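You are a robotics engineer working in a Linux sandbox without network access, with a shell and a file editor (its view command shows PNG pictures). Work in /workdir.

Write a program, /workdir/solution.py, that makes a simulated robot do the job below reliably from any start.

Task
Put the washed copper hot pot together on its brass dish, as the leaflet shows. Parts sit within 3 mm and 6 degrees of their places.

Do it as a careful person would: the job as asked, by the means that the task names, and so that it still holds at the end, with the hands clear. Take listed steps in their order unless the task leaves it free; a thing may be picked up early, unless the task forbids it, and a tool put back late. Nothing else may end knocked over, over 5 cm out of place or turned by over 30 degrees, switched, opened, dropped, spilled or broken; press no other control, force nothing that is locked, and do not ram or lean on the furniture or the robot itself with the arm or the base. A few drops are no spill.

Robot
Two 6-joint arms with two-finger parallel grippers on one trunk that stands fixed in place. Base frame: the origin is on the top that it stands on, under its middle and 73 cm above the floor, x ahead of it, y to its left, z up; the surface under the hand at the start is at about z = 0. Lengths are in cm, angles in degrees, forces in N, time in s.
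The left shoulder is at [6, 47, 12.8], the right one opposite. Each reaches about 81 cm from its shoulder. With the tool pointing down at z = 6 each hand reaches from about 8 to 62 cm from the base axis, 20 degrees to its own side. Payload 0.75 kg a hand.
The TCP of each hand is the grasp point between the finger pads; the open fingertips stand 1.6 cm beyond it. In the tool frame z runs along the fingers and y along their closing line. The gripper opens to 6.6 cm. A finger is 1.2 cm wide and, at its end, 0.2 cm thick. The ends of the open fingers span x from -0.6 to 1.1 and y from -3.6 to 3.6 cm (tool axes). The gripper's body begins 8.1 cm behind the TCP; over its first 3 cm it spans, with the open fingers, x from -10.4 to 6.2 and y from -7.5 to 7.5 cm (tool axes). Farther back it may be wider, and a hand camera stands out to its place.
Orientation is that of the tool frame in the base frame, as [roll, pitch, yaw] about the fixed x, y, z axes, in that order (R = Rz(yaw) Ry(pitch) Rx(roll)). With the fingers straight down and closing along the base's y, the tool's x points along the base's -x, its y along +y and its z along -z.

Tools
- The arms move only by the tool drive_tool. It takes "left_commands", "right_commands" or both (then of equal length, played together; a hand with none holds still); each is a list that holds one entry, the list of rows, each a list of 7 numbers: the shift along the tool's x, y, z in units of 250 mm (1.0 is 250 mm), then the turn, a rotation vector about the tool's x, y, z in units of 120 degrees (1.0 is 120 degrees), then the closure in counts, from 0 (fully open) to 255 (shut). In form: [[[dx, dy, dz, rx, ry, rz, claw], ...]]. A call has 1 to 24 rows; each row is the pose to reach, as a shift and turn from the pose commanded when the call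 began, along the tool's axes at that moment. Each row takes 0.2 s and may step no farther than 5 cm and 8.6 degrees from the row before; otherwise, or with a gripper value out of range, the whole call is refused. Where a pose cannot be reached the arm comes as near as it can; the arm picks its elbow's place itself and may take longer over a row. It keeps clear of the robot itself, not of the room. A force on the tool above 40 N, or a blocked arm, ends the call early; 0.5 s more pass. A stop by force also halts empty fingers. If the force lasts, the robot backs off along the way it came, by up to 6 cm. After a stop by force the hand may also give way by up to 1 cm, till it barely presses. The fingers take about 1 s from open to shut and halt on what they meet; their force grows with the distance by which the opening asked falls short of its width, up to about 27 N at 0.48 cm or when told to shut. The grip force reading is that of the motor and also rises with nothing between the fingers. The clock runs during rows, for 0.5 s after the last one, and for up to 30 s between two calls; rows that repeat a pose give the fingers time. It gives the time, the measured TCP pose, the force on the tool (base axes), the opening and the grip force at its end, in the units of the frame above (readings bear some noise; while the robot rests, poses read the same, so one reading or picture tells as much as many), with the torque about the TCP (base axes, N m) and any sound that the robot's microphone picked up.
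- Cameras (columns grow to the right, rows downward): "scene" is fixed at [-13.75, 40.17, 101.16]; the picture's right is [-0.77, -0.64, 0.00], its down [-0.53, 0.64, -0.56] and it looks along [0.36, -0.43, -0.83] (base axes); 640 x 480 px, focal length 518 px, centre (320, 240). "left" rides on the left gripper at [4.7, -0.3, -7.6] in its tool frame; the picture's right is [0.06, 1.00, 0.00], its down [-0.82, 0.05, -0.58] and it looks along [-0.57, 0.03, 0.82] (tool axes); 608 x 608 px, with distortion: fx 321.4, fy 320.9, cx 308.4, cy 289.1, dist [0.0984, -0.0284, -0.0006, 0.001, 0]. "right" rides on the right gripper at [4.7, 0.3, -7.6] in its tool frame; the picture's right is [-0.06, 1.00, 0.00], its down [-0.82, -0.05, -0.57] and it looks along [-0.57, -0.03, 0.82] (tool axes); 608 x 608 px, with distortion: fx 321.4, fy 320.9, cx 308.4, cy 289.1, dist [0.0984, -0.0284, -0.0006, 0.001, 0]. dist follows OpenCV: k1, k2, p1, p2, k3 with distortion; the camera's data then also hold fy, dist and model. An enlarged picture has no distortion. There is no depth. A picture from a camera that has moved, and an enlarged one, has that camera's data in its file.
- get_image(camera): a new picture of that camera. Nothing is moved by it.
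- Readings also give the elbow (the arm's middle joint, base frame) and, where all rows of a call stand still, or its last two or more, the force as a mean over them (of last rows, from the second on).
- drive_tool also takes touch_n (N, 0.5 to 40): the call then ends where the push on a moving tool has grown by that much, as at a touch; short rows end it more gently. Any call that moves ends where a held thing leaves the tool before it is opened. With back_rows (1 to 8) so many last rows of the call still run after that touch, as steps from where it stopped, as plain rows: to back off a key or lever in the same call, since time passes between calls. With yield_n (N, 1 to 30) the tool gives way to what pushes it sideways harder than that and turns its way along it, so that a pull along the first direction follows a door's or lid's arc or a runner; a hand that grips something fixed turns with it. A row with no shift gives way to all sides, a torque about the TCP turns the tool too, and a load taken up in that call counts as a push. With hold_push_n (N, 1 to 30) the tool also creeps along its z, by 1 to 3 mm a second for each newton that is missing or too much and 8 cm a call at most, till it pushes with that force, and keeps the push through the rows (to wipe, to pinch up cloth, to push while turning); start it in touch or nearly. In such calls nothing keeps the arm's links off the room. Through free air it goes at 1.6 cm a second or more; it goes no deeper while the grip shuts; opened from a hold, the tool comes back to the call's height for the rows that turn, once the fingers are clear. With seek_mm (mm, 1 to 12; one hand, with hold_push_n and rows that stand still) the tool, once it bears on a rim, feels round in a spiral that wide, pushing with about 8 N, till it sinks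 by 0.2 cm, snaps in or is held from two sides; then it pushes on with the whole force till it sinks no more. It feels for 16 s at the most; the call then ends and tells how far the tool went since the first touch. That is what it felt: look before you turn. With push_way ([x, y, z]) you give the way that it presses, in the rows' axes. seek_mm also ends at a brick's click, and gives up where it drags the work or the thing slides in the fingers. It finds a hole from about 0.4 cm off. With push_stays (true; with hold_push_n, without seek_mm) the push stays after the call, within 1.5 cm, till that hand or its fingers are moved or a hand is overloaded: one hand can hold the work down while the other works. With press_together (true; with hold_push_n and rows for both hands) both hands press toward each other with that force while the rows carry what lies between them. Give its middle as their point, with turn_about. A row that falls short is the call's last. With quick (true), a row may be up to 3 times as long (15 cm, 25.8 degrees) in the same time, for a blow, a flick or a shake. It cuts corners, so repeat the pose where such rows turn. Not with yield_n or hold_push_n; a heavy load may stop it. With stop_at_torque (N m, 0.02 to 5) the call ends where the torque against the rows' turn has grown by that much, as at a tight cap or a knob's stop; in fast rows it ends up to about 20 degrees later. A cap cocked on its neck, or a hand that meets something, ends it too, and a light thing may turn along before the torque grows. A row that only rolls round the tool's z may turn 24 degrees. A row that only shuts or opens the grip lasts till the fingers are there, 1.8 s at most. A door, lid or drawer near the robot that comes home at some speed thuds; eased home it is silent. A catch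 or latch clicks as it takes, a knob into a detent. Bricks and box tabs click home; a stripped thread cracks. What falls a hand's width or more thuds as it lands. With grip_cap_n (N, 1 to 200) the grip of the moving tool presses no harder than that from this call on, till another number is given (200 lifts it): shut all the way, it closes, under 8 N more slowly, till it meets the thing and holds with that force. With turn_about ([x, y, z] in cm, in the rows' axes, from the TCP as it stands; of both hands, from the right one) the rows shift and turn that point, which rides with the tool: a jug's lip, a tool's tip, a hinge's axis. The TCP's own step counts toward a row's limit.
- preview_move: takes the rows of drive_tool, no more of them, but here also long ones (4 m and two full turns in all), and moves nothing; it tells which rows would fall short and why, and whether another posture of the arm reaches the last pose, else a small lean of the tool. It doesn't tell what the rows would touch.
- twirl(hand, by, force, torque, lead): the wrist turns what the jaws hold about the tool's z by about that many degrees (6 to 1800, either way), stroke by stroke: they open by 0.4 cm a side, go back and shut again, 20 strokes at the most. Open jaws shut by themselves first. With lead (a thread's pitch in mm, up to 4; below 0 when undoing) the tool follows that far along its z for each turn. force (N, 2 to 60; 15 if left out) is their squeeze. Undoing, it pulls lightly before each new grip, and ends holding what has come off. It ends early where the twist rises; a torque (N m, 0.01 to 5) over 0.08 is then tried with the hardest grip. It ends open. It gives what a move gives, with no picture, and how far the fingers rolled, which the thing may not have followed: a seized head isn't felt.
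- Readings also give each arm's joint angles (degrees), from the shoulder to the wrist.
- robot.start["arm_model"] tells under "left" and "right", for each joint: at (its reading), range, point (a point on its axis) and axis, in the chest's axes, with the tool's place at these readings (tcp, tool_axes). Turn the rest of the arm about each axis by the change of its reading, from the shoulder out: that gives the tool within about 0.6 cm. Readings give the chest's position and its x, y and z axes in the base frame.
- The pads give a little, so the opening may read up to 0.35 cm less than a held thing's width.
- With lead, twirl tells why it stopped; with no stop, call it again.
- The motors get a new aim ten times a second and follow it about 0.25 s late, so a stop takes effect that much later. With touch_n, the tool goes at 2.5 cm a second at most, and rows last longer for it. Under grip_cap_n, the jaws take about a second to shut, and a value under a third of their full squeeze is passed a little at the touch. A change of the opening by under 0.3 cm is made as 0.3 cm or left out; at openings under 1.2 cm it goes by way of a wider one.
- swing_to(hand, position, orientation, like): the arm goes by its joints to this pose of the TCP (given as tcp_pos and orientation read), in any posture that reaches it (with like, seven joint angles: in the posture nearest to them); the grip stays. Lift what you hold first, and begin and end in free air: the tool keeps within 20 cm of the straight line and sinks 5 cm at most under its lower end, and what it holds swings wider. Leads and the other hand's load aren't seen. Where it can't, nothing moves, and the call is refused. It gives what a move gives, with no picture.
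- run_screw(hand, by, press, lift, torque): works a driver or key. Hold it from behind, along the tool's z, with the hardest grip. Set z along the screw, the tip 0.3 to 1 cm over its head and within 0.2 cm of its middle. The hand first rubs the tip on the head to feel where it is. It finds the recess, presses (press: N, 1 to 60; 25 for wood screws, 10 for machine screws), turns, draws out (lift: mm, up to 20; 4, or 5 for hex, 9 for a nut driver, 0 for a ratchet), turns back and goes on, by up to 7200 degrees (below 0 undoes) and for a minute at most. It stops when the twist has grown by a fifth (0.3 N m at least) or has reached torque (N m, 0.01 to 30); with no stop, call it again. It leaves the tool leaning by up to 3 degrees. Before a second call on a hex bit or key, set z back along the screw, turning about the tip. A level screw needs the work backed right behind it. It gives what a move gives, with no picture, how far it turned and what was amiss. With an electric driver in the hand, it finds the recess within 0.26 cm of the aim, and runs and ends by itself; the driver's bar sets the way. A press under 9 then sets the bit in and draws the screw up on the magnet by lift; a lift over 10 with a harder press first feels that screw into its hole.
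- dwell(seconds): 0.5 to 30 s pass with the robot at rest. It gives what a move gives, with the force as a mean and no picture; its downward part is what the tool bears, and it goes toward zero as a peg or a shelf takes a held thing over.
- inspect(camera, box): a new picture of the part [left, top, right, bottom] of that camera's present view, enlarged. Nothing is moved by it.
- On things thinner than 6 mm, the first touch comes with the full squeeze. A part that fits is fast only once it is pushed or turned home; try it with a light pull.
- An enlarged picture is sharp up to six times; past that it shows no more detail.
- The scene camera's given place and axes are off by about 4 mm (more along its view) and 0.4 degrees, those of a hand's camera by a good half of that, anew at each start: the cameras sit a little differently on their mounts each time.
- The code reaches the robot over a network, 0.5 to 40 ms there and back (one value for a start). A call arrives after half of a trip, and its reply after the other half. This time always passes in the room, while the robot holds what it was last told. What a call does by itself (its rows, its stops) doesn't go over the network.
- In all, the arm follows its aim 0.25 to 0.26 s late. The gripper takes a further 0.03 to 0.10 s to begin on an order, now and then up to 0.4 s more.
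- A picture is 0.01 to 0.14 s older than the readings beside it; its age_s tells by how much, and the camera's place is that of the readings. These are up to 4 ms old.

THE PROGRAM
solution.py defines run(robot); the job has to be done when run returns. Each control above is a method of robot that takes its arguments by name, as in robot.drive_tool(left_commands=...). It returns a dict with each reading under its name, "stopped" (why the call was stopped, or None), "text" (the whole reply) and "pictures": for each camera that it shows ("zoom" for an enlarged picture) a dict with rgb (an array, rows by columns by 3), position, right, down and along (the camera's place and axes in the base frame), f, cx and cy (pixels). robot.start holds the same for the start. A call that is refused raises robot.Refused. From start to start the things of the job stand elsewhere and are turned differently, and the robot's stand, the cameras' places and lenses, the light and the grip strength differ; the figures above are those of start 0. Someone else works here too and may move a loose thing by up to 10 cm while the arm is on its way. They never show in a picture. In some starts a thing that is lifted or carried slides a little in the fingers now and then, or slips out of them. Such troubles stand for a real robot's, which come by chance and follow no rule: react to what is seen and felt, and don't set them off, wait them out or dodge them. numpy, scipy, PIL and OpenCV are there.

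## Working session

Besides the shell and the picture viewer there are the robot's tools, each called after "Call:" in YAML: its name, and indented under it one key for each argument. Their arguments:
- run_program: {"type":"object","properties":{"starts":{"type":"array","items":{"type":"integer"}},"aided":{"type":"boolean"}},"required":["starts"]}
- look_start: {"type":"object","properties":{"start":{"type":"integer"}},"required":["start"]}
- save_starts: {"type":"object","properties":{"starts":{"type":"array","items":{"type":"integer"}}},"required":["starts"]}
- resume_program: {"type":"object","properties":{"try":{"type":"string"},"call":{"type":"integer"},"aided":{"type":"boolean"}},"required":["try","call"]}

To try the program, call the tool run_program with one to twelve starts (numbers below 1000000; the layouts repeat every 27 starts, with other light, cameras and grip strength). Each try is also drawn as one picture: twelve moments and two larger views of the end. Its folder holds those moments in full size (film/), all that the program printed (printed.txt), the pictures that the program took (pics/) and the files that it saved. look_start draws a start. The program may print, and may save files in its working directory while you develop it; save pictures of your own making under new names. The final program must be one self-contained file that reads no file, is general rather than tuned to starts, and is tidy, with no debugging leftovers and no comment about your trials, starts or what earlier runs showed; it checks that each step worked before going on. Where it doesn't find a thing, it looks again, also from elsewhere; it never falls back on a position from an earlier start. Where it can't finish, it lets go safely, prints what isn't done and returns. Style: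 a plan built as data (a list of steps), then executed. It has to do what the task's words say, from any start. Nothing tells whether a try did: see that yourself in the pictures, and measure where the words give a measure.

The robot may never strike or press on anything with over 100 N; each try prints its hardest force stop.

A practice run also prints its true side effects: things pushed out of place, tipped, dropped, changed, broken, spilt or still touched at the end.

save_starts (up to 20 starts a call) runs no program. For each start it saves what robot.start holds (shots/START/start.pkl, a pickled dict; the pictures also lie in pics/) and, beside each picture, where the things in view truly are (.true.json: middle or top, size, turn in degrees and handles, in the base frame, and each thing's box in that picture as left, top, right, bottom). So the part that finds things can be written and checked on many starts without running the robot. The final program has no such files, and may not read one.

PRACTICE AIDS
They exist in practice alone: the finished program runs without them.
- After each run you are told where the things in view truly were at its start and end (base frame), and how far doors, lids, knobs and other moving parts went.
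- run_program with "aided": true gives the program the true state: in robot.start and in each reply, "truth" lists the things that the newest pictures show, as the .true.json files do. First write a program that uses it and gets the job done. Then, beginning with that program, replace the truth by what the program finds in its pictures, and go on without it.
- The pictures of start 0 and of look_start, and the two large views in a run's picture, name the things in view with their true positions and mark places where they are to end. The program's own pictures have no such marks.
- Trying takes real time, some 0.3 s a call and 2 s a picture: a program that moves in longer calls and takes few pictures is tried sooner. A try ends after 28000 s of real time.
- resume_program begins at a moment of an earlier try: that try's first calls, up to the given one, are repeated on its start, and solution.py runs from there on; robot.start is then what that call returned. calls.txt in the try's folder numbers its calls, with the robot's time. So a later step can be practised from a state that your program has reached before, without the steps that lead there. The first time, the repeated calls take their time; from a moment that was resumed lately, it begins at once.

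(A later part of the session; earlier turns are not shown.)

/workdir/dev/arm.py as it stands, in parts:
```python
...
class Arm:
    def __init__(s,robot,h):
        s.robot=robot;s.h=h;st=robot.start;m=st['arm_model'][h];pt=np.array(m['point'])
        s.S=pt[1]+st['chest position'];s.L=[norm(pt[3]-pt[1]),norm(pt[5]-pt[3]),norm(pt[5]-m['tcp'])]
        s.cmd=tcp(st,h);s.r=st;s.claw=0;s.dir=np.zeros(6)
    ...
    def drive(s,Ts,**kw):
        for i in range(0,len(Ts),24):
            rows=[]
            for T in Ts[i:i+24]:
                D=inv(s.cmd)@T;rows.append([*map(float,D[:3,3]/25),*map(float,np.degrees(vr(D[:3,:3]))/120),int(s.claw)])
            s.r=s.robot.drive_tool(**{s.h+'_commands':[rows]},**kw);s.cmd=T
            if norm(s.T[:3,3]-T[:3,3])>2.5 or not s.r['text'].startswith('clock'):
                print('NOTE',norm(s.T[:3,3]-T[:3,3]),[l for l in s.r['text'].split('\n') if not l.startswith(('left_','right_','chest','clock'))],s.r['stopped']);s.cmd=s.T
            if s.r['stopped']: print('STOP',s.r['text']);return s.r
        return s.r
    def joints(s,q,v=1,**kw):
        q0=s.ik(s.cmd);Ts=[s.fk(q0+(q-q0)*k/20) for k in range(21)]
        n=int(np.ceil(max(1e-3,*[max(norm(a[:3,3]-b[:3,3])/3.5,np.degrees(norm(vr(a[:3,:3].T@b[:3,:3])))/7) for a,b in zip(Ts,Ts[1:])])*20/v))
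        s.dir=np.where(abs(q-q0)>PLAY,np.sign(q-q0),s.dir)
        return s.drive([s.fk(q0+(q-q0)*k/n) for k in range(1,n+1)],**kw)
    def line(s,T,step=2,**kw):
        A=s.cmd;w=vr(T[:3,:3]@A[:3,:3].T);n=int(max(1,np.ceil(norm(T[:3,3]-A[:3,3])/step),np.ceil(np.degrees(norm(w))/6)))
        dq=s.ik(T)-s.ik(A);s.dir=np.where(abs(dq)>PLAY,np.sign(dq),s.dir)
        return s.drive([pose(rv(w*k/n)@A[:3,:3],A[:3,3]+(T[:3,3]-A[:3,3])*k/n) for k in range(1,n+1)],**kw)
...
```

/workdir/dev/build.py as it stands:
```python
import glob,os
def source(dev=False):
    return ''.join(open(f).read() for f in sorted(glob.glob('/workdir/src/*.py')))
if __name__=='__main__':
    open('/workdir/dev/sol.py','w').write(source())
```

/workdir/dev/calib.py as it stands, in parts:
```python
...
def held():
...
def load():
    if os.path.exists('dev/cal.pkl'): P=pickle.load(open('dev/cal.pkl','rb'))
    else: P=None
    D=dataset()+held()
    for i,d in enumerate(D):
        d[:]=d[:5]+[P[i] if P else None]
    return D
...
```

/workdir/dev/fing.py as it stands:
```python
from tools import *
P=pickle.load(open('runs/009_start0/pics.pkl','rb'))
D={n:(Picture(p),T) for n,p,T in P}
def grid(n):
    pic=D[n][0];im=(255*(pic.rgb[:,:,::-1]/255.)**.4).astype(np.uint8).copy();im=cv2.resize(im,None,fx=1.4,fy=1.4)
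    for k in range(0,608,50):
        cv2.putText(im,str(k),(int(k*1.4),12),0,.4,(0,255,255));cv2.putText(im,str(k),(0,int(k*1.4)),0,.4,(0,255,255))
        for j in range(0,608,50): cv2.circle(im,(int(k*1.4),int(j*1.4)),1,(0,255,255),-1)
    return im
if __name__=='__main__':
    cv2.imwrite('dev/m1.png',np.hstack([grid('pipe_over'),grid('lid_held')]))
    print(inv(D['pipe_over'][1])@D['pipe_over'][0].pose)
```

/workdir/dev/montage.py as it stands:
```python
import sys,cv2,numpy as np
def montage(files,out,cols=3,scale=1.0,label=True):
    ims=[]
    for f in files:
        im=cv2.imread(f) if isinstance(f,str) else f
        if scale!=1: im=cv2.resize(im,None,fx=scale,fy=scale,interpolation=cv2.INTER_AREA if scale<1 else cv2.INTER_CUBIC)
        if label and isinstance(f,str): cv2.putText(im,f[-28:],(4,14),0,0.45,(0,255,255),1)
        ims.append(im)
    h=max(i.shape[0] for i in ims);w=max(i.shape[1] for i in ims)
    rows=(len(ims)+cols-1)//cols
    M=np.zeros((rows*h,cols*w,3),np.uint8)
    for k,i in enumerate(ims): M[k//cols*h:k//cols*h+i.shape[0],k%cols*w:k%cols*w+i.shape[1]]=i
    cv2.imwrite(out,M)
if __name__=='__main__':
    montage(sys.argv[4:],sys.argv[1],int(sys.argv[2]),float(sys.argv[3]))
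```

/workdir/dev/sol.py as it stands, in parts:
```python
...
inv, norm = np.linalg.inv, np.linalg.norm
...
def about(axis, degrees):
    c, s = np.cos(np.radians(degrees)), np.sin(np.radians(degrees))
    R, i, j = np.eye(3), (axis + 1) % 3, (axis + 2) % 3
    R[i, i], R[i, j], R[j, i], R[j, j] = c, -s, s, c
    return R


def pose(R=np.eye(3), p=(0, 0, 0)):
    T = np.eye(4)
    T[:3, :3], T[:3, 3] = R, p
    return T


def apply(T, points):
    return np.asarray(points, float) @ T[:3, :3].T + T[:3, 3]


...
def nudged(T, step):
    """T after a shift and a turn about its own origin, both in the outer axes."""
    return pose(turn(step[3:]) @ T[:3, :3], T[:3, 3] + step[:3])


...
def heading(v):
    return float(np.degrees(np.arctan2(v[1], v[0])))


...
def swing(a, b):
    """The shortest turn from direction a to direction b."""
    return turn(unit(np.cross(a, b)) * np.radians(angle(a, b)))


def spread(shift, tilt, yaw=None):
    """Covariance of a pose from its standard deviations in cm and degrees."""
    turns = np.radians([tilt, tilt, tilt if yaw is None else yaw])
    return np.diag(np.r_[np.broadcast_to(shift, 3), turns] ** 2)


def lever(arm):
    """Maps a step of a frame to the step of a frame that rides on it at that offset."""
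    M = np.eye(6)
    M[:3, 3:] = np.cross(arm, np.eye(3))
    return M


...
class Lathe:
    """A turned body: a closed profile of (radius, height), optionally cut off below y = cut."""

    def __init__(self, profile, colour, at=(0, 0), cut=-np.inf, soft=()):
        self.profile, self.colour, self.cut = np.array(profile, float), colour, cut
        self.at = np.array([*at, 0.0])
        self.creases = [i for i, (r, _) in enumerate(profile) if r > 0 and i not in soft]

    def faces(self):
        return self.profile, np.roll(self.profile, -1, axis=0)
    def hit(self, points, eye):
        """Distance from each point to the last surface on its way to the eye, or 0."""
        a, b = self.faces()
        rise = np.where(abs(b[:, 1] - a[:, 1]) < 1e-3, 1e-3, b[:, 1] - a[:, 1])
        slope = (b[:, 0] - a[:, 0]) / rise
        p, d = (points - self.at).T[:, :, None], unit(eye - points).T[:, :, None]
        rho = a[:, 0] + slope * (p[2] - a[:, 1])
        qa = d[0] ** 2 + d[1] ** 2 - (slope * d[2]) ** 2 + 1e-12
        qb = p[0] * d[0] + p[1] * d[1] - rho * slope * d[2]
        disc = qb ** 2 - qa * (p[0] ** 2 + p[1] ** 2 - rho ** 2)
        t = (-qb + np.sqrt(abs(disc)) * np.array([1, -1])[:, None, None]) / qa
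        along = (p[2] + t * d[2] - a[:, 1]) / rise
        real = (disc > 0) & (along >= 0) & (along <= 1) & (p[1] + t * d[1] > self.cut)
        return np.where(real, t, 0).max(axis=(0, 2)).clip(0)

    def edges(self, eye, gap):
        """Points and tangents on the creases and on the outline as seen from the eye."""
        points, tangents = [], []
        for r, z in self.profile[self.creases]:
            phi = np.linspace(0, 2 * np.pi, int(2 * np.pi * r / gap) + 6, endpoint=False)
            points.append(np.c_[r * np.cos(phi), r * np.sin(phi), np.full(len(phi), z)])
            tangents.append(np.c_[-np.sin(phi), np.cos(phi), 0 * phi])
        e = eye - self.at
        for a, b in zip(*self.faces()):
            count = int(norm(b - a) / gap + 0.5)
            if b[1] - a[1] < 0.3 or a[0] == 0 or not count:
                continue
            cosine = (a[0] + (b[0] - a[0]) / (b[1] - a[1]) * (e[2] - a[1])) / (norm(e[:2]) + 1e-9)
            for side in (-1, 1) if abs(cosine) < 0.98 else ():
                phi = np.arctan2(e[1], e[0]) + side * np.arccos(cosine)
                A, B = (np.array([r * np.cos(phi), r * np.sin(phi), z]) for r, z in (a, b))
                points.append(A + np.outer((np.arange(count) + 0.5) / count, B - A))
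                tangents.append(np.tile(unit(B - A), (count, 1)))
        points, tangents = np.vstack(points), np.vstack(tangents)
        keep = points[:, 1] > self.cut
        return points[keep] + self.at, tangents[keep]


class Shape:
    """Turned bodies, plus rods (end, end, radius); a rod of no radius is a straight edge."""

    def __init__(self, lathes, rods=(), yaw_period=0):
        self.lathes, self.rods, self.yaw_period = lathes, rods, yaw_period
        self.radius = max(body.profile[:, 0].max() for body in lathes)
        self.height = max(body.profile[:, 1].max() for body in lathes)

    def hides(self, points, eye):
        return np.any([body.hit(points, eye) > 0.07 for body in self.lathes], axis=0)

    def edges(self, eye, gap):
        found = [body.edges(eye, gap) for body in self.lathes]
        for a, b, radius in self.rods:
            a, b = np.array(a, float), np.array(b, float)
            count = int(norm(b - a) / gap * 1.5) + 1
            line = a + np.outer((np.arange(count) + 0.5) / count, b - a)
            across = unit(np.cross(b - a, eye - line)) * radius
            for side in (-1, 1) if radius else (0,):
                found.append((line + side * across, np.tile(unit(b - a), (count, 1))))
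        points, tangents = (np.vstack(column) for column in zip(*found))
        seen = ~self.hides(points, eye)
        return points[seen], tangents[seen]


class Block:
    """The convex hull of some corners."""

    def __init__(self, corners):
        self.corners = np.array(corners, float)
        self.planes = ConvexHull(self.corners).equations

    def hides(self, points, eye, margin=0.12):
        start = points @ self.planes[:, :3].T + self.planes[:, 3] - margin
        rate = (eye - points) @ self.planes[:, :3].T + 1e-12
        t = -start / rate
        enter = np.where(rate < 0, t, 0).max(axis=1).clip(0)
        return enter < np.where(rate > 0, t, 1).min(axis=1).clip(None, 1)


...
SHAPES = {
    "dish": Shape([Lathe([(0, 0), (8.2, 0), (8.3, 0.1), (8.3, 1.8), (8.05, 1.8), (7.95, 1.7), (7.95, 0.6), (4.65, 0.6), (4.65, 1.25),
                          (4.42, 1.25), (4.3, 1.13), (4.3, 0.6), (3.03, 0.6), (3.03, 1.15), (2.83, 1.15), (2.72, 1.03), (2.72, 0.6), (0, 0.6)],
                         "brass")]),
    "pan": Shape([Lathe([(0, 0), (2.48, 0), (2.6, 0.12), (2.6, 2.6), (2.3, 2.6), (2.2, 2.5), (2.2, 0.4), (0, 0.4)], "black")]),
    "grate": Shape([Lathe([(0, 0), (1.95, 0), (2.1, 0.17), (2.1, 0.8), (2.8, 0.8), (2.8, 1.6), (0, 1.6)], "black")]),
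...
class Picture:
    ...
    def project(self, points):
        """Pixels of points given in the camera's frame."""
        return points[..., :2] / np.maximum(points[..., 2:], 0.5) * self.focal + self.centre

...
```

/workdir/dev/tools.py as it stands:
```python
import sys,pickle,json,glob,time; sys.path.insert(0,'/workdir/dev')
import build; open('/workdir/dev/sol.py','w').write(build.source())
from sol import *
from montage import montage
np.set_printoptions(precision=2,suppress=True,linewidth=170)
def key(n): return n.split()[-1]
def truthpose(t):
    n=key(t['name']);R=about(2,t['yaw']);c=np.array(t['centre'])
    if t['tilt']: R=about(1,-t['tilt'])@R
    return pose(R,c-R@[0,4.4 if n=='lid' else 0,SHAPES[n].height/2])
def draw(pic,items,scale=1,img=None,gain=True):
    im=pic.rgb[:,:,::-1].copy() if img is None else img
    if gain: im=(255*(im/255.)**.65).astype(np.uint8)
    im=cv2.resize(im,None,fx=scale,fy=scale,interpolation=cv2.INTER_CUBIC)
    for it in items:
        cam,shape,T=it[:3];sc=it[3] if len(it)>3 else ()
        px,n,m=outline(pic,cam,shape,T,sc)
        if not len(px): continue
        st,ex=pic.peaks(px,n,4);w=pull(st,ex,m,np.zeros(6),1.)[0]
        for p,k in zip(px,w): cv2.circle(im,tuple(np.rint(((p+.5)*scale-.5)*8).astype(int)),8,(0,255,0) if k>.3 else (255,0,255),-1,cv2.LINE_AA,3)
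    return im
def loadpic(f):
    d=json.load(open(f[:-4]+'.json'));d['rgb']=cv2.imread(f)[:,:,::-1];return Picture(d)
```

View /workdir/dev/m1.png

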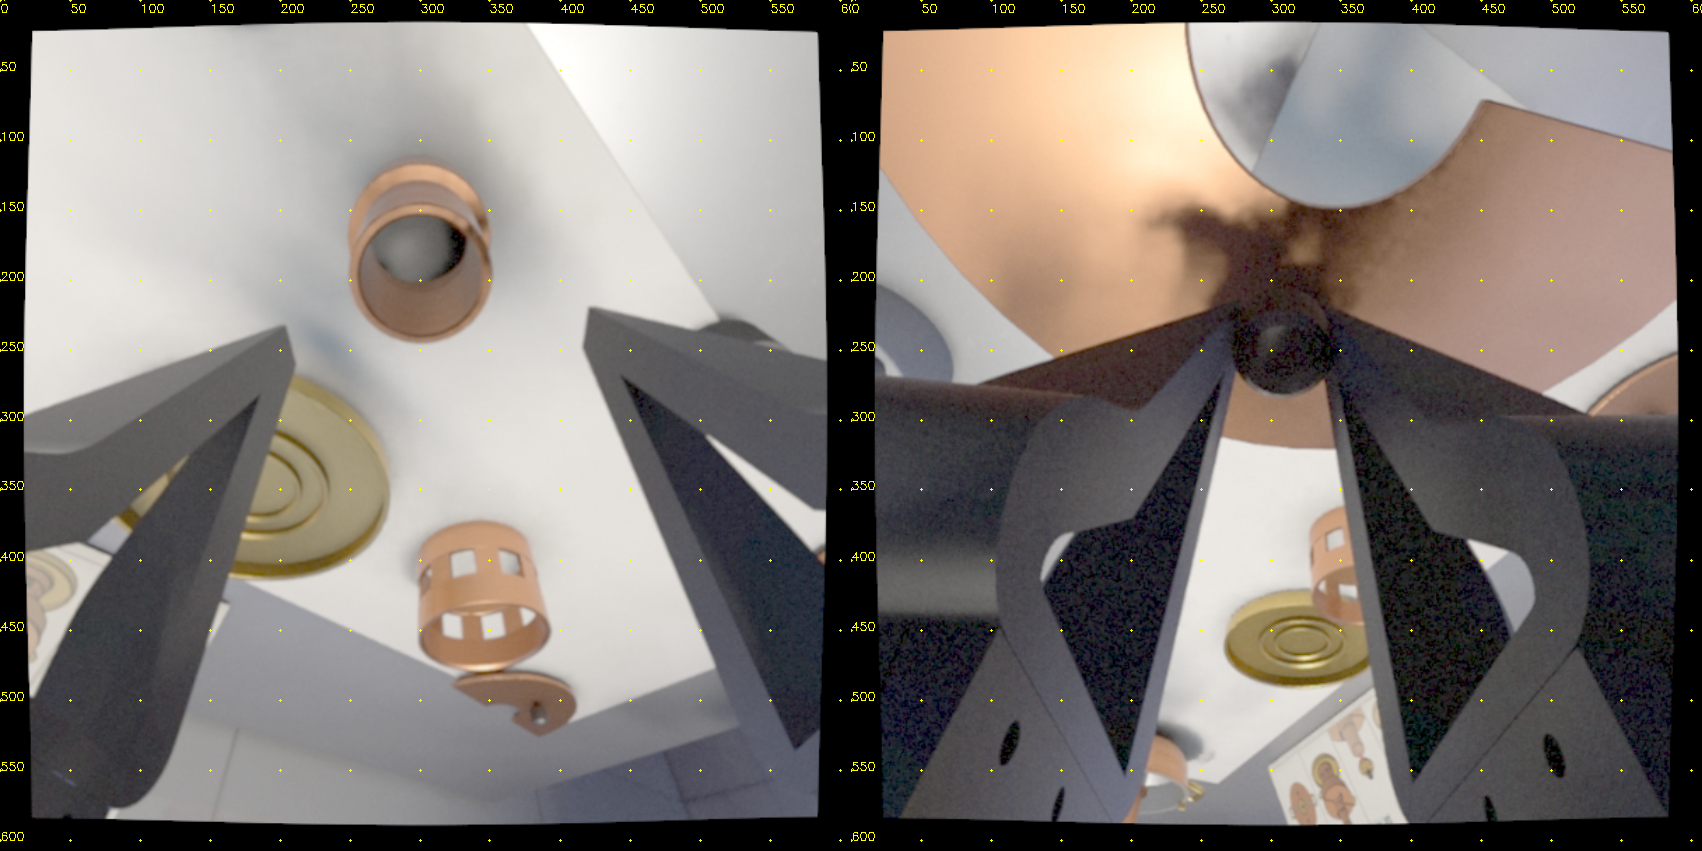

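```bash
cd /workdir; export OMP_NUM_THREADS=1
cat > dev/fing2.py <<'E'
from fing import *
def back(n,uv,axis,val):
    pic,T=D[n];M=inv(T)@pic.pose;d=M[:3,:3]@np.r_[(np.array(uv)-pic.centre)/pic.focal,1];return M[:3,3]+d*(val-M[axis,3])/d[axis]
for uv in((421,219),(417,248),(570,575),(445,268),(568,535)): print('R',uv,back('pipe_over',uv,1,3.35))
for uv in((204,232),(211,262),(120,530),(185,283)): print('L',uv,back('pipe_over',uv,1,-3.35))
for uv in((340,217),(338,260),(390,585),(400,555)): print('R',uv,back('lid_held',uv,1,.87))
for uv in((275,217),(275,260),(207,585),(195,553)): print('L',uv,back('lid_held',uv,1,-.87))
F=np.array([(x,y,1.6) for x in(-.6,.6) for y in(0,.2)]+[(x,y,-4.2) for x in(-2.4,2.2) for y in(0,2.6)]+[(x,y,-8.1) for x in(-2.4,2.0) for y in(0,2.6)])
def over(n,tool,w,im=None):
    pic=D[n][0];im=(255*(pic.rgb[:,:,::-1]/255.)**.5).astype(np.uint8).copy()
    for s in(1,-1):
        X=apply(inv(pic.pose)@tool,(F+[0,w/2,0])*[1,s,1]);px=pic.project(X)
        for i in range(len(F)):
            for j in range(i):
                if ((i^j) in(1,2) and i//4==j//4) or i-j==4:
                    if X[i,2]>.5 and X[j,2]>.5: cv2.line(im,tuple(px[i].astype(int)),tuple(px[j].astype(int)),(0,255,0),1)
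    return im
ims=[over('pipe_over',D['pipe_over'][1],6.6),over('lid_held',D['lid_held'][1],1.71),over('pipe_held',D['pipe_held'][1],4.43)]
for n,w,P,sg in(('lid_side35',1.71,[30,12,29],1),('lid_side-8',1.71,[30,12,29],1),('pot_side-8',4.59,[30,-12,29],-1)):
    az=heading(np.array(P)-[6,47*sg,0]);ims.append(over(n,pose(about(2,az)@np.diag([-1,1,-1]),P),w))
montage(ims,'dev/m1.png',3,.85)
E
cd dev; sed -i "s#'runs/#'/workdir/runs/#" fing.py; cd ..; python3 dev/fing2.py
```

```text
R (421, 219) [0.92 3.35 0.88]
R (417, 248) [0.01 3.35 0.85]
R (570, 575) [-0.73  3.35 -6.46]
R (445, 268) [ 0.59  3.35 -1.24]
R (568, 535) [-0.32  3.35 -6.17]
L (204, 232) [ 0.34 -3.35  2.14]
L (211, 262) [-0.76 -3.35  2.03]
L (120, 530) [-1.83 -3.35 -5.5 ]
L (185, 283) [-0.09 -3.35 -0.26]
R (340, 217) [0.93 0.87 1.44]
R (338, 260) [-0.11  0.87  0.72]
R (390, 585) [-0.05  0.87 -6.47]
R (400, 555) [ 0.55  0.87 -6.37]
L (275, 217) [ 1.65 -0.87 -0.53]
L (275, 260) [ 0.53 -0.87 -0.55]
L (207, 585) [ 1.32 -0.87 -6.78]
L (195, 553) [ 1.97 -0.87 -6.77]
```

View /workdir/dev/m1.png

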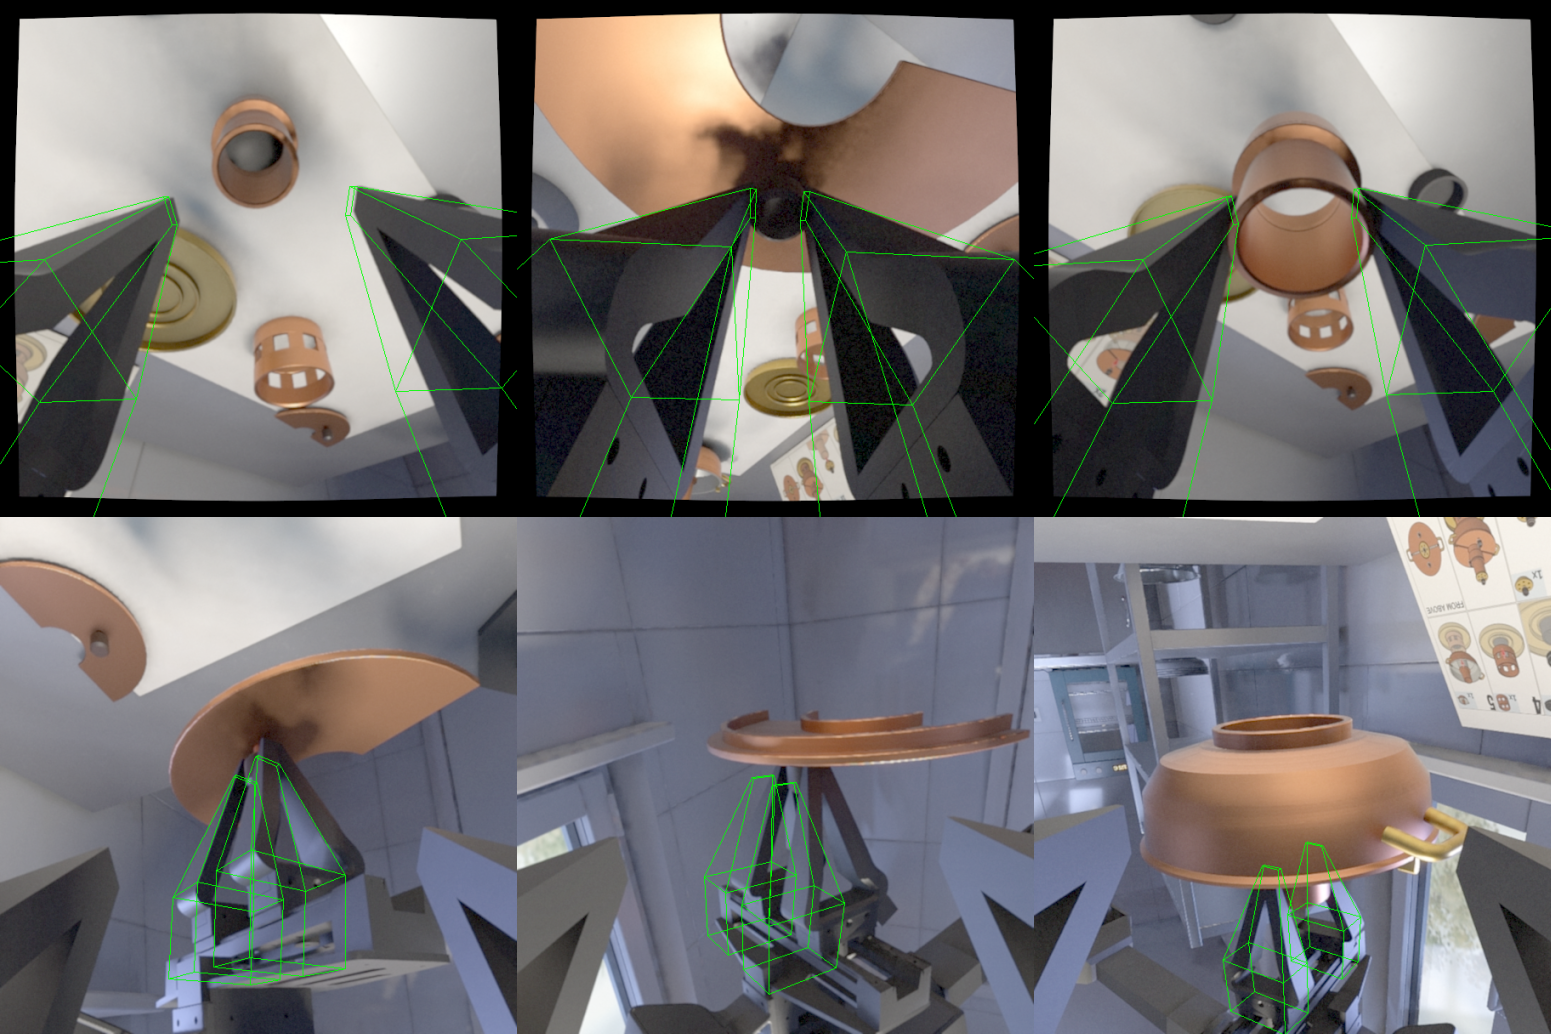

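```bash
cd /workdir; export OMP_NUM_THREADS=1
cat > dev/t3.py <<'E'
from tools import *
ALL={}
for s in range(27):
    tr=[]
    for f in glob.glob(f'shots/{s}/pics/*.true.json'):
        d=json.load(open(f));d=d if isinstance(d,list) else d.get('things',d)
        for t in d:
            if not any(u['name']==t['name'] and norm(np.subtract(u['centre'],t['centre']))<1 for u in tr): tr.append(t)
    ALL[s]=tr
    g=lambda n:[t for t in tr if n in t['name']]
    print(s,len([t for t in tr if key(t['name']) in SHAPES]),[(t['centre'],t['yaw']) for t in g('leaflet')],'dish',[t['centre'][:2] for t in g('dish')],'board',[(t['centre'][:2],t['yaw']) for t in g('board')])
pickle.dump(ALL,open('dev/truth.pkl','wb'))
print(g('leaflet'))
st=pickle.load(open('shots/3/start.pkl','rb'));print(st.keys());print(st['arm_model']['left'])
E
python3 dev/t3.py
```

```text
0 9 [] dish [[43.1, -15.2]] board [([35.5, -14.1], -89.0)]
1 9 [([66.0, 0.4, 13.3], -92.0)] dish [[34.9, -0.7]] board [([34.9, -0.7], -91.0)]
2 9 [([66.9, -8.0, 13.3], -92.0)] dish [[43.8, -1.6]] board [([35.1, -0.2], -89.0)]
3 9 [([65.7, -1.2, 13.3], -92.0)] dish [[30.9, -1.8]] board [([35.6, -0.7], -90.0)]
4 9 [([67.5, 13.4, 13.3], -91.0)] dish [[34.7, 7.3]] board [([35.2, 9.8], -92.0)]
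5 9 [([65.0, 8.5, 13.3], -88.0)] dish [[35.5, 9.1]] board [([34.5, 8.8], -90.0)]
6 9 [] dish [[31.7, -21.5]] board [([35.5, -21.0], -90.0)]
7 9 [([66.1, 6.1, 13.3], -91.0)] dish [[41.6, 8.0]] board [([35.5, 9.0], -90.0)]
8 9 [] dish [[37.6, -19.4]] board [([33.8, -17.2], -88.0)]
9 9 [([67.3, 7.1, 13.3], -89.0)] dish [[35.6, 6.6]] board [([36.0, 10.4], -90.0)]
10 9 [([64.2, 2.4, 13.3], -93.0)] dish [[34.6, 7.9]] board [([33.4, 9.1], -90.0)]
11 9 [([66.3, 8.1, 13.3], -92.0)] dish [[29.2, 3.4]] board [([35.0, 6.4], -89.0)]
12 9 [([65.8, 3.9, 13.3], -91.0)] dish [[40.3, 9.9]] board [([35.0, 6.7], -89.0)]
13 9 [([65.9, -0.6, 13.3], -90.0)] dish [[35.4, -7.7]] board [([35.3, -4.4], -91.0)]
14 9 [([66.9, -0.8, 13.3], -91.0)] dish [[44.6, -3.3]] board [([35.5, -1.0], -90.0)]
15 9 [] dish [[31.1, -8.9]] board []
16 9 [] dish [[39.6, -11.0]] board [([36.3, -10.2], -90.0)]
17 9 [([67.5, 0.3, 13.3], -90.0)] dish [[38.4, -2.5]] board [([35.3, 3.5], -90.0)]
18 9 [] dish [[40.8, -9.9]] board [([34.6, -10.2], -89.0)]
19 9 [([66.9, -2.6, 13.3], -89.0)] dish [[29.1, 12.4]] board [([35.5, -1.3], -90.0)]
20 8 [] dish [[42.6, -7.3]] board []
21 9 [] dish [[30.2, -10.6]] board []
22 9 [([65.8, -2.0, 13.3], -88.0)] dish [[39.2, -5.0]] board [([35.5, -1.9], -89.0)]
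23 9 [([66.3, 9.3, 13.3], -90.0)] dish [[44.8, 3.6]] board [([36.0, 6.2], -90.0)]
24 9 [([65.6, -5.0, 13.3], -93.0)] dish [[40.0, -7.2]] board [([33.8, -5.5], -89.0)]
25 9 [] dish [[32.1, -12.5]] board [([35.5, -11.0], -90.0)]
26 9 [([66.4, -9.7, 13.3], -89.0)] dish [[37.7, -9.7]] board [([35.5, -11.0], -90.0)]
[{'name': 'hot pot leaflet', 'centre': [66.4, -9.7, 13.3], 'size': [42.0, 19.3, 26.5], 'yaw': -89.0, 'tilt': 0, 'foot_top_z': [0.0, 26.5], 'box': [171, 82, 321, 247]}]
dict_keys(['stopped', 'text', 'clock', 'left_tcp_pos', 'left_orientation', 'left_wrist_force', 'left_ft_torque', 'left_opening', 'left_finger_force', 'left_joint angles', 'left_elbow', 'right_tcp_pos', 'right_orientation', 'right_wrist_force', 'right_ft_torque', 'right_opening', 'right_finger_force', 'right_joint angles', 'right_elbow', 'chest position', 'chest axes', 'pictures', 'arm_model'])
{'at': [54.47, 29.71, 0.0, 49.13, 0.05, 102.14, 54.12], 'range': [[-175.0, 175.0], [-104.0, 70.0], [0.0, 0.0], [2.0, 178.0], [-175.0, 175.0], [-105.0, 126.0], [-175.0, 175.0]], 'point': [[6.0, 47.0, -4.8], [6.0, 47.0, 0.0], [6.0, 47.0, 0.0], [17.65, 30.69, 23.11], [29.05, 14.73, 26.98], [34.75, 6.74, 28.92], [34.64, 6.88, 18.44]], 'axis': [[0.0, 0.0, -1.0], [0.8138, 0.5812, 0.0], [0.0, 0.0, 0.0], [0.8138, 0.5812, 0.0], [-0.5702, 0.7984, -0.1936], [0.8139, 0.581, -0.0008], [0.0105, -0.0134, 0.9999]], 'slides': [False, False, False, False, False, False, False], 'tcp': [34.55, 7.01, 8.95], 'tool_axes': [[-0.9999, 0.0054, 0.0098], [0.0055, 0.9999, 0.0134], [-0.0097, 0.0134, -0.9999]]}
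```

```bash
cd /workdir; export OMP_NUM_THREADS=1
cat > src/10_geometry.py <<'E'
import cv2
import numpy as np
from scipy.ndimage import gaussian_filter1d
from scipy.spatial import ConvexHull
from scipy.spatial.transform import Rotation

inv, norm = np.linalg.inv, np.linalg.norm
UP = np.array([0.0, 0.0, 1.0])


class Trouble(Exception):
    """A move or a check did not go as planned."""


# ---------------------------------------------------------------- geometry

def turn(vectors):
    return Rotation.from_rotvec(vectors).as_matrix()


def turn_of(R):
    return Rotation.from_matrix(R).as_rotvec()


def about(axis, degrees):
    c, s = np.cos(np.radians(degrees)), np.sin(np.radians(degrees))
    R, i, j = np.zeros(np.shape(c) + (3, 3)), (axis + 1) % 3, (axis + 2) % 3
    R[..., axis, axis], R[..., i, i], R[..., i, j], R[..., j, i], R[..., j, j] = 1, c, -s, s, c
    return R


def pose(R=np.eye(3), p=(0, 0, 0)):
    T = np.zeros(np.broadcast_shapes(np.shape(R)[:-2], np.shape(p)[:-1]) + (4, 4))
    T[..., :3, :3], T[..., :3, 3], T[..., 3, 3] = R, p, 1
    return T


def apply(T, points):
    shift = T[:3, 3] if T.ndim == 2 else T[..., None, :3, 3]
    return np.asarray(points, float) @ T[..., :3, :3].swapaxes(-1, -2) + shift


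def unit(v):
    v = np.asarray(v, float)
    return v / np.maximum(norm(v, axis=-1, keepdims=True), 1e-12)


def shifted(T, shift):
    return pose(T[..., :3, :3], T[..., :3, 3] + shift)


def nudged(T, step):
    """T after a shift and a turn about its own origin, both in the outer axes."""
    return pose(turn(step[..., 3:]) @ T[:3, :3], T[:3, 3] + step[..., :3])


def step_between(A, B):
    return np.concatenate([B[..., :3, 3] - A[..., :3, 3], turn_of(B[..., :3, :3] @ A[..., :3, :3].swapaxes(-1, -2))], -1)


def angle(a, b):
    return float(np.degrees(np.arccos(np.clip(unit(a) @ unit(b), -1, 1))))


def heading(v):
    return float(np.degrees(np.arctan2(v[1], v[0])))


def wrap(degrees, period=360):
    return (degrees + period / 2) % period - period / 2


def swing(a, b):
    """The shortest turn from direction a to direction b."""
    return turn(unit(np.cross(a, b)) * np.radians(angle(a, b)))


def spread(shift, tilt, yaw=None):
    """Covariance of a pose from its standard deviations in cm and degrees."""
    turns = np.radians([tilt, tilt, tilt if yaw is None else yaw])
    return np.diag(np.r_[np.broadcast_to(shift, 3), turns] ** 2)


def lever(arm):
    """Maps a step of a frame to the step of a frame that rides on it at that offset."""
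    M = np.eye(6)
    M[:3, 3:] = np.cross(arm, np.eye(3))
    return M
E
cat > src/20_shapes.py <<'E'


# ---------------------------------------------------------------- shapes

class Lathe:
    """A turned body: a closed profile of (radius, height), optionally cut off below y = cut."""
    CELL, RIM = 0.05, 10.0

    def __init__(self, profile, colour=None, at=(0, 0), cut=-np.inf, soft=()):
        self.profile, self.colour, self.cut = np.array(profile, float), colour, cut
        self.at = np.array([*at, 0.0])
        self.creases = [i for i, (r, _) in enumerate(profile) if r > 0 and i not in soft]
        cells = np.rint((self.profile + [0, self.RIM]) / self.CELL).astype(np.int32)
        outside = np.ones(cells.max(axis=0)[::-1] + int(self.RIM / self.CELL), np.uint8)
        self.field = cv2.distanceTransform(cv2.fillPoly(outside, [cells], 0), cv2.DIST_L2, 5) * self.CELL

    def distance(self, points):
        x, y, z = np.moveaxis(points - self.at, -1, 0)
        rows, columns = self.field.shape
        row = ((z + self.RIM) / self.CELL + 0.5).clip(0, rows - 1).astype(int)
        column = (np.hypot(x, y) / self.CELL + 0.5).clip(0, columns - 1).astype(int)
        return np.hypot(self.field[row, column], np.maximum(self.cut - y, 0))

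    def faces(self):
        return self.profile, np.roll(self.profile, -1, axis=0)

    def hit(self, points, eye):
        """Distance from each point to the last surface on its way to the eye, or 0."""
        a, b = self.faces()
        rise = np.where(abs(b[:, 1] - a[:, 1]) < 1e-3, 1e-3, b[:, 1] - a[:, 1])
        slope = (b[:, 0] - a[:, 0]) / rise
        p, d = (points - self.at).T[:, :, None], unit(eye - points).T[:, :, None]
        rho = a[:, 0] + slope * (p[2] - a[:, 1])
        qa = d[0] ** 2 + d[1] ** 2 - (slope * d[2]) ** 2 + 1e-12
        qb = p[0] * d[0] + p[1] * d[1] - rho * slope * d[2]
        disc = qb ** 2 - qa * (p[0] ** 2 + p[1] ** 2 - rho ** 2)
        t = (-qb + np.sqrt(abs(disc)) * np.array([1, -1])[:, None, None]) / qa
        along = (p[2] + t * d[2] - a[:, 1]) / rise
        real = (disc > 0) & (along >= 0) & (along <= 1) & (p[1] + t * d[1] > self.cut)
        return np.where(real, t, 0).max(axis=(0, 2)).clip(0)

    def rings(self, corners, gap):
        """Points and tangents on the circles through those corners of the profile."""
        points, tangents = [], []
        for r, z in corners:
            phi = np.linspace(0, 2 * np.pi, int(2 * np.pi * r / gap) + 6, endpoint=False)
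            points.append(np.c_[r * np.cos(phi), r * np.sin(phi), np.full(len(phi), z)])
            tangents.append(np.c_[-np.sin(phi), np.cos(phi), 0 * phi])
        return points, tangents

    def edges(self, eye, gap):
        """Points and tangents on the creases and on the outline as seen from the eye."""
        points, tangents = self.rings(self.profile[self.creases], gap)
        e = eye - self.at
        for a, b in zip(*self.faces()):
            count = int(norm(b - a) / gap + 0.5)
            if b[1] - a[1] < 0.3 or a[0] == 0 or not count:
                continue
            cosine = (a[0] + (b[0] - a[0]) / (b[1] - a[1]) * (e[2] - a[1])) / (norm(e[:2]) + 1e-9)
            for side in (-1, 1) if abs(cosine) < 0.98 else ():
                phi = np.arctan2(e[1], e[0]) + side * np.arccos(cosine)
                A, B = (np.array([r * np.cos(phi), r * np.sin(phi), z]) for r, z in (a, b))
                points.append(A + np.outer((np.arange(count) + 0.5) / count, B - A))
                tangents.append(np.tile(unit(B - A), (count, 1)))
        points, tangents = np.vstack(points), np.vstack(tangents)
        keep = points[:, 1] > self.cut
        return points[keep] + self.at, tangents[keep]

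    def skin(self):
        """A sparse cloud of points on the body's outside."""
        hull = self.profile[ConvexHull(self.profile).vertices]
        corners = [c for i, c in enumerate(hull) if not i or norm(hull[:i] - c, axis=1).min() > 0.8]
        points = np.vstack(self.rings(corners, 3.0)[0])
        return points[points[:, 1] > self.cut - 0.5] + self.at


class Shape:
    """Turned bodies, plus rods (end, end, radius); a rod of no radius is a straight edge."""

    def __init__(self, lathes, rods=(), yaw_period=0):
        self.lathes, self.yaw_period = lathes, yaw_period
        self.rods = [(np.array(a, float), np.array(b, float), radius) for a, b, radius in rods]
        self.skin = np.vstack([body.skin() for body in lathes] + [rod[:2] for rod in self.rods])
        self.radius = np.hypot(*self.skin[:, :2].T).max()
        self.middle = (self.skin.min(axis=0) + self.skin.max(axis=0)) / 2
        if not yaw_period:
            self.middle[:2] = 0
        self.span = norm(self.skin - self.middle, axis=1).max()

    def distance(self, points):
        bars = [norm(points - (a + b) / 2, axis=-1) - norm(b - a) / 2 - radius for a, b, radius in self.rods if radius]
        return np.min([body.distance(points) for body in self.lathes] + bars, axis=0)

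    def hides(self, points, eye):
        way = unit(eye - points)
        ahead = ((self.middle - points) * way).sum(axis=1).clip(0)
        hidden = norm(points + ahead[:, None] * way - self.middle, axis=1) < self.span + 0.5
        if hidden.any():
            hidden[hidden] = sum(body.hit(points[hidden], eye) > 0.07 for body in self.lathes) > 0
        return hidden

    def edges(self, eye, gap):
        found = [body.edges(eye, gap) for body in self.lathes]
        for a, b, radius in self.rods:
            count = int(norm(b - a) / gap * 1.5) + 1
            line = a + np.outer((np.arange(count) + 0.5) / count, b - a)
            across = unit(np.cross(b - a, eye - line)) * radius
            for side in (-1, 1) if radius else (0,):
                found.append((line + side * across, np.tile(unit(b - a), (count, 1))))
        points, tangents = (np.vstack(column) for column in zip(*found))
        seen = ~self.hides(points, eye)
        return points[seen], tangents[seen]


class Block:
    """The convex hull of some corners."""

    def __init__(self, corners):
        self.planes = ConvexHull(np.array(corners, float)).equations

    def hides(self, points, eye):
        start = points @ self.planes[:, :3].T + self.planes[:, 3] - 0.1
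        rate = (eye - points) @ self.planes[:, :3].T + 1e-12
        t = -start / rate
        enter = np.where(rate < 0, t, 0).max(axis=1).clip(0)
        return enter < np.where(rate > 0, t, 1).min(axis=1).clip(None, 1)


class Balls:
    """Spheres, as rows of centre and radius."""

    def __init__(self, rows):
        self.centres, self.radii = rows[:, :3], rows[:, 3]

    def distance(self, points):
        return (norm(points[..., None, :] - self.centres, axis=-1) - self.radii).min(axis=-1)

    def hides(self, points, eye):
        way, to = unit(eye - points)[:, None], self.centres - points[:, None]
        ahead = (to * way).sum(axis=2).clip(0, norm(eye - points, axis=1)[:, None])
        return (norm(to - ahead[..., None] * way, axis=2) < self.radii).any(axis=1)
E
cat > src/40_belief.py <<'E'


# ---------------------------------------------------------------- belief

class Belief:
    """One Gaussian over the errors of all frames: cameras, joints and things."""

    def __init__(self):
        self.cov, self.frames = np.zeros((0, 0)), []

    def enrol(self, frame):
        self.frames.append(frame)
        self.cov = np.pad(self.cov, (0, 6))
        return slice(len(self.cov) - 6, len(self.cov))

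    @staticmethod
    def relation(frame, viewer):
        """How a step of the frame, as the viewer sees it, depends on the errors."""
        return frame.dependence() - lever(frame.T[:3, 3] - viewer.T[:3, 3]) @ viewer.dependence()

    def doubt(self, frame, viewer):
        H = self.relation(frame, viewer)
        return H @ self.cov @ H.T

    def learn(self, frame, viewer, prior, step, info):
        """Takes in that the frame was seen a step away from where it was expected with that prior."""
        gain = self.cov @ self.relation(frame, viewer).T @ inv(prior)
        self.cov -= gain @ (prior - inv(inv(prior) + info)) @ gain.T
        self.cov = (self.cov + self.cov.T) / 2
        for each in self.frames:
            each.correct(gain[each.slot] @ step)


class Frame:
    """A pose that rides on a parent frame, or on the table, and whose error is part of the belief."""

    def __init__(self, belief, local, cov, parent=None):
        self.belief, self.slot = belief, belief.enrol(self)
        self.reset(local, cov, parent)

    def reset(self, local, cov, parent=None):
        self.local, self.parent = local, parent
        self.loosen(cov, keep=0)

    def loosen(self, cov, keep=1):
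        self.belief.cov[self.slot] *= keep
        self.belief.cov[:, self.slot] *= keep
        self.belief.cov[self.slot, self.slot] += cov

    @property
    def T(self):
        return self.parent.T @ self.local if self.parent else self.local

    def freedom(self):
        return np.eye(6)

    def correct(self, step):
        self.local = nudged(self.local, step)

    def dependence(self):
        J, R = np.zeros((6, len(self.belief.cov))), np.eye(3)
        if self.parent:
            P = self.parent.T
            R = P[:3, :3]
            J = lever(R @ self.local[:3, 3]) @ self.parent.dependence()
        J[:, self.slot] += np.kron(np.eye(2), R) @ self.freedom()
        return J
E
cat > src/50_arm.py <<'E'


# ---------------------------------------------------------------- arms

OPEN = 6.6
DOWN = np.diag([-1.0, 1.0, -1.0])
FLANGE = about(1, 90)
JOINT_RANGE = np.array([[-135, 135], [-70, 70], [16, 158], [-110, 110], [15, 123], [-171, 171]], float)
JOINT_OFFSETS = np.array([1.2, 0.8, 1.0, 2.5, 1.5, 3.0])
JOINT_PLAY = np.array([0.2, 0.85, 0.4, 0.14, 0.28, 0.15])
JOINT_GRAIN = np.array([0.035, 0.08, 0.08, 0.1, 0.12, 0.3])
SLACK = spread(0.15, 0.35)
FINGER = np.array([(x, y, z) for z, xs, thick in ((1.6, (-0.6, 0.6), 0.2), (-4.5, (-1.5, 2.1), 2.7), (-8.1, (-1.5, 2.0), 2.6))
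                   for x in xs for y in (0, thick)])
FINGER_BALLS = np.array([(-0.4, 0.12, 1.35, 0.25), (0.4, 0.12, 1.35, 0.25), (-0.3, 0.35, 0.4, 0.45), (0.45, 0.35, 0.4, 0.45),
                         (-0.3, 0.6, -0.9, 0.65), (0.7, 0.6, -0.9, 0.65), (-0.2, 0.95, -2.6, 1.0), (0.8, 0.95, -2.6, 1.0),
                         (0.3, 1.3, -5.0, 2.0), (0.3, 1.3, -7.3, 2.0)])
HAND_BALLS = np.array([(x, y, -10.2, 2.8) for x in (-4, 0, 3.6) for y in (-5, 0, 5)]
                      + [(-8.2, y, -10.4, 3.0) for y in (-2.5, 2.5)]
                      + [(5.2, 0, -8.8, 2.6), (-7, 0, -14, 3.8), (0, 0, -14, 4.8), (0, 0, -18, 4.5)])
LINK_BALLS = np.array([(0.5, 0, 4.5), (0.75, 0, 4.5), (1, 0, 5), (1, 0.2, 4), (1, 0.4, 4), (1, 0.6, 4), (1, 0.8, 4), (1, 1, 4.5)])


class Linkage(Frame):
    """An arm's six joints, in degrees. Their errors are the offsets of the true angles from the read ones."""

    def __init__(self, belief, lengths, parent):
        super().__init__(belief, np.eye(4), np.diag(JOINT_OFFSETS ** 2), parent)
        self.lengths, self.read, self.offsets = lengths, np.zeros(6), np.zeros(6)

    def forward(self, q):
        """The tool's pose, the elbow and the wrist, from the shoulder."""
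        q = np.moveaxis(q, -1, 0)
        upper = about(2, q[0]) @ about(1, q[1])
        fore = upper @ about(1, q[2] - 90)
        hand = fore @ about(0, q[3]) @ about(1, q[4]) @ about(0, q[5])
        elbow = upper[..., 2] * self.lengths[0]
        wrist = elbow + fore[..., 0] * self.lengths[1]
        return pose(hand @ FLANGE, wrist + hand[..., 0] * self.lengths[2]), elbow, wrist

    def inverse(self, T):
        def arccos(value):
            return np.degrees(np.arccos(np.clip(value, -1, 1)))

        def arctan(y, x):
            return np.degrees(np.arctan2(y, x))

        a, b, c = self.lengths
        wrist = T[..., :3, 3] - c * T[..., :3, 2]
        d = norm(wrist, axis=-1)
        azimuth = arctan(wrist[..., 1], wrist[..., 0])
        shoulder = arccos(wrist[..., 2] / d) - arccos((a * a + d * d - b * b) / (2 * a * d))
        bend = arccos((d * d - a * a - b * b) / (2 * a * b))
        M = (about(2, azimuth) @ about(1, shoulder + bend - 90)).swapaxes(-1, -2) @ T[..., :3, :3] @ FLANGE.T
        return np.stack([azimuth, shoulder, bend, arctan(M[..., 1, 0], -M[..., 2, 0]), arccos(M[..., 0, 0]),
                         arctan(M[..., 0, 1], M[..., 0, 2])], -1)

    def freedom(self):
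        return step_between(self.local, self.forward(self.read + self.offsets + 0.01 * np.eye(6))[0]).T / 0.01

    def correct(self, step):
        self.offsets = self.offsets + step
        self.local = self.forward(self.read + self.offsets)[0]


class Arm:
    """Drives one hand to true poses, making up for the joints' offsets and friction."""

    def __init__(self, robot, belief, side):
        self.robot, self.side, self.held = robot, side, None
        start, model = robot.start, robot.start["arm_model"][side]
        points = np.array([model["point"][i] for i in (1, 3, 5)] + [model["tcp"]])
        self.shoulder = pose(p=points[0] + start["chest position"])
        self.base = Frame(belief, self.shoulder, spread(0.4, 0.3))
        self.joints = Linkage(belief, norm(np.diff(points, axis=0), axis=1), self.base)
        self.tool = Frame(belief, np.eye(4), SLACK, self.joints)
        self.note(start)
        self.mount = inv(self.reading) @ camera_pose(start["pictures"][side])
        self.camera = Frame(belief, self.mount, spread(0.2, 0.25), self.tool)
        self.aim, self.way, self.play, self.claw = self.joints.read, np.zeros(6), 0.6 * JOINT_PLAY, 0

    def note(self, reply):
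        """Takes in the readings of a reply."""
        R = Rotation.from_euler("xyz", reply[self.side + "_orientation"], degrees=True).as_matrix()
        self.reading, self.opening = pose(R, reply[self.side + "_tcp_pos"]), reply[self.side + "_opening"]
        read = self.joints.inverse(inv(self.shoulder) @ self.reading)
        keep = np.exp(-norm(read - self.joints.read) / 30)
        self.tool.local = nudged(np.eye(4), keep * step_between(np.eye(4), self.tool.local))
        self.tool.loosen((1 - keep ** 2) * SLACK, keep)
        self.joints.read = read
        self.joints.correct(0)

    def solve(self, poses):
        """The joint readings at which the tool truly has those poses."""
        return self.joints.inverse(inv(self.base.T) @ poses @ inv(self.tool.local)) - self.joints.offsets

    @staticmethod
    def strain(q):
        """How awkward a posture is; infinite beyond the joints' ranges."""
        room = np.minimum(q - JOINT_RANGE[:, 0], JOINT_RANGE[:, 1] - q)
        cost = (6 * np.exp(-room.clip(0) / [5, 5, 14, 15, 9, 10])).sum(axis=-1) + (abs(q[..., 3]) + abs(q[..., 5])) / 200
        return np.where((room > 0).all(axis=-1), cost, np.inf)

    def balls(self, q, opening):
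        """Centres and radii of spheres round the fingers, the hand and the links, in that order."""
        T, elbow, wrist = self.joints.forward(q + self.joints.offsets)
        finger = FINGER_BALLS + [0, opening / 2, 0, 0]
        hand = np.vstack([finger, finger * [1, -1, 1, 1], HAND_BALLS])
        links = LINK_BALLS[:, :1] * elbow[..., None, :] + LINK_BALLS[:, 1:2] * (wrist - elbow)[..., None, :]
        centres = apply(self.base.T, np.concatenate([apply(T, hand[:, :3]), links], axis=-2))
        return centres, np.r_[hand[:, 3], LINK_BALLS[:, 2]]

    def body(self, first=0):
        return Balls(np.column_stack(self.balls(self.joints.read, self.opening))[first:])

    def fingers(self):
        return [(Block((FINGER + [0, self.opening / 2, 0]) * [1, side, 1]), self.tool.T) for side in (1, -1)]

    def send(self, aims):
        """Plays joint aims as rows, and raises if the call fell short or the hand lost what it held."""
        rows = inv(self.joints.forward(self.aim)[0]) @ self.joints.forward(aims)[0]
        rows = np.c_[rows[:, :3, 3] / 25, np.degrees(turn_of(rows[:, :3, :3])) / 120]
        commands = [[[*map(float, row), self.claw] for row in rows]]
        try:
            reply = self.robot.drive_tool(**{self.side + "_commands": commands})
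        except self.robot.Refused as refusal:
            raise Trouble(f"a move of the {self.side} arm was refused: {refusal}")
        self.note(reply)
        self.aim = aims[-1]
        short = reply["stopped"] or ("out of reach" in reply["text"] and "a pose was out of reach")
        if short:
            self.aim, self.way = self.joints.read, np.zeros(6)
        if self.held and self.opening < self.held.grip.width - 0.25:
            raise Trouble(f"the {self.held.name} left the fingers")
        if short:
            raise Trouble(f"the {self.side} arm stopped: {short}")

    def follow(self, poses):
        """Goes through true tool poses, one a row. A joint that reverses is first led across its play."""
        path = self.solve(poses)
        for first in range(0, len(path), 20):
            q, aims = self.joints.read, [self.aim]
            start, start_way, start_lag = q, self.way, self.aim - q
            for goal in path[first:first + 20]:
                moving = abs(goal - q) > JOINT_GRAIN
                q, self.way = np.where(moving, goal, q), np.where(moving, np.sign(goal - q), self.way)
                aims.append(q + start_lag + (self.way - start_way) * self.play)
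            while len(aims) > 1:
                aims = self.even_out(aims)
                self.send(np.array(aims[1:25]))
                aims = aims[24:]
            crossed = (self.way * start_way < 0) & ((self.joints.read - start) * self.way > 0.15)
            if abs(q - start).max() < 8:
                felt = ((self.aim - self.joints.read - start_lag) * self.way / 2).clip(0.2 * JOINT_PLAY, 2 * JOINT_PLAY)
                self.play = np.where(crossed, 0.6 * self.play + 0.4 * 0.85 * felt, self.play)

    def even_out(self, aims):
        """Splits the steps between aims that are too long for one row."""
        poses = self.joints.forward(np.array(aims))[0]
        counts = np.ceil(self.effort(step_between(poses[:-1], poses[1:])) / 1.4).clip(1).astype(int)
        return aims[:1] + [a + (b - a) * (k + 1) / n for a, b, n in zip(aims, aims[1:], counts) for k in range(n)]

    @staticmethod
    def effort(steps):
        """The number of brisk rows that steps take."""
        return np.maximum(norm(steps[..., :3], axis=-1) / 3.0, np.degrees(norm(steps[..., 3:], axis=-1)) / 5.5)

    def line(self, goal, pace=0.4):
        step = step_between(self.tool.T, goal)
        count = int(self.effort(step) / pace) + 1
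        self.follow(nudged(self.tool.T, np.outer(np.arange(1, count + 1) / count, step)))

    def settle(self, goal, point=(0, 0, 0), within=0.06):
        """Closes in on a pose until that point of the tool is where it belongs."""
        for _ in range(8):
            miss = apply(goal, point) - apply(self.tool.T, point)
            twist = np.degrees(norm(step_between(self.tool.T, goal)[3:]))
            if norm(miss[:2]) < within and abs(miss[2]) < 2.5 * within and twist < 0.3 + 5 * within:
                return
            self.line(goal)

    def lower(self, goal, way=UP):
        """Sinks against that way to the goal in short steps. Returns the height left when it is borne."""
        stalls = 0
        for _ in range(40):
            left = (self.tool.T[:3, 3] - goal[:3, 3]) @ way
            if left < 0.06 or stalls == 2:
                break
            step = min(left, 0.3 if self.held else 0.8)
            self.follow(shifted(goal, (left - step) * way)[None])
            stalls = stalls + 1 if left - (self.tool.T[:3, 3] - goal[:3, 3]) @ way < 0.25 * step else 0
        return left

    def grip(self, opening):
        self.claw = int(round(255 * (1 - min(opening, OPEN) / OPEN)))
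        self.send(self.aim[None])
E
```

```text
(no output)
```

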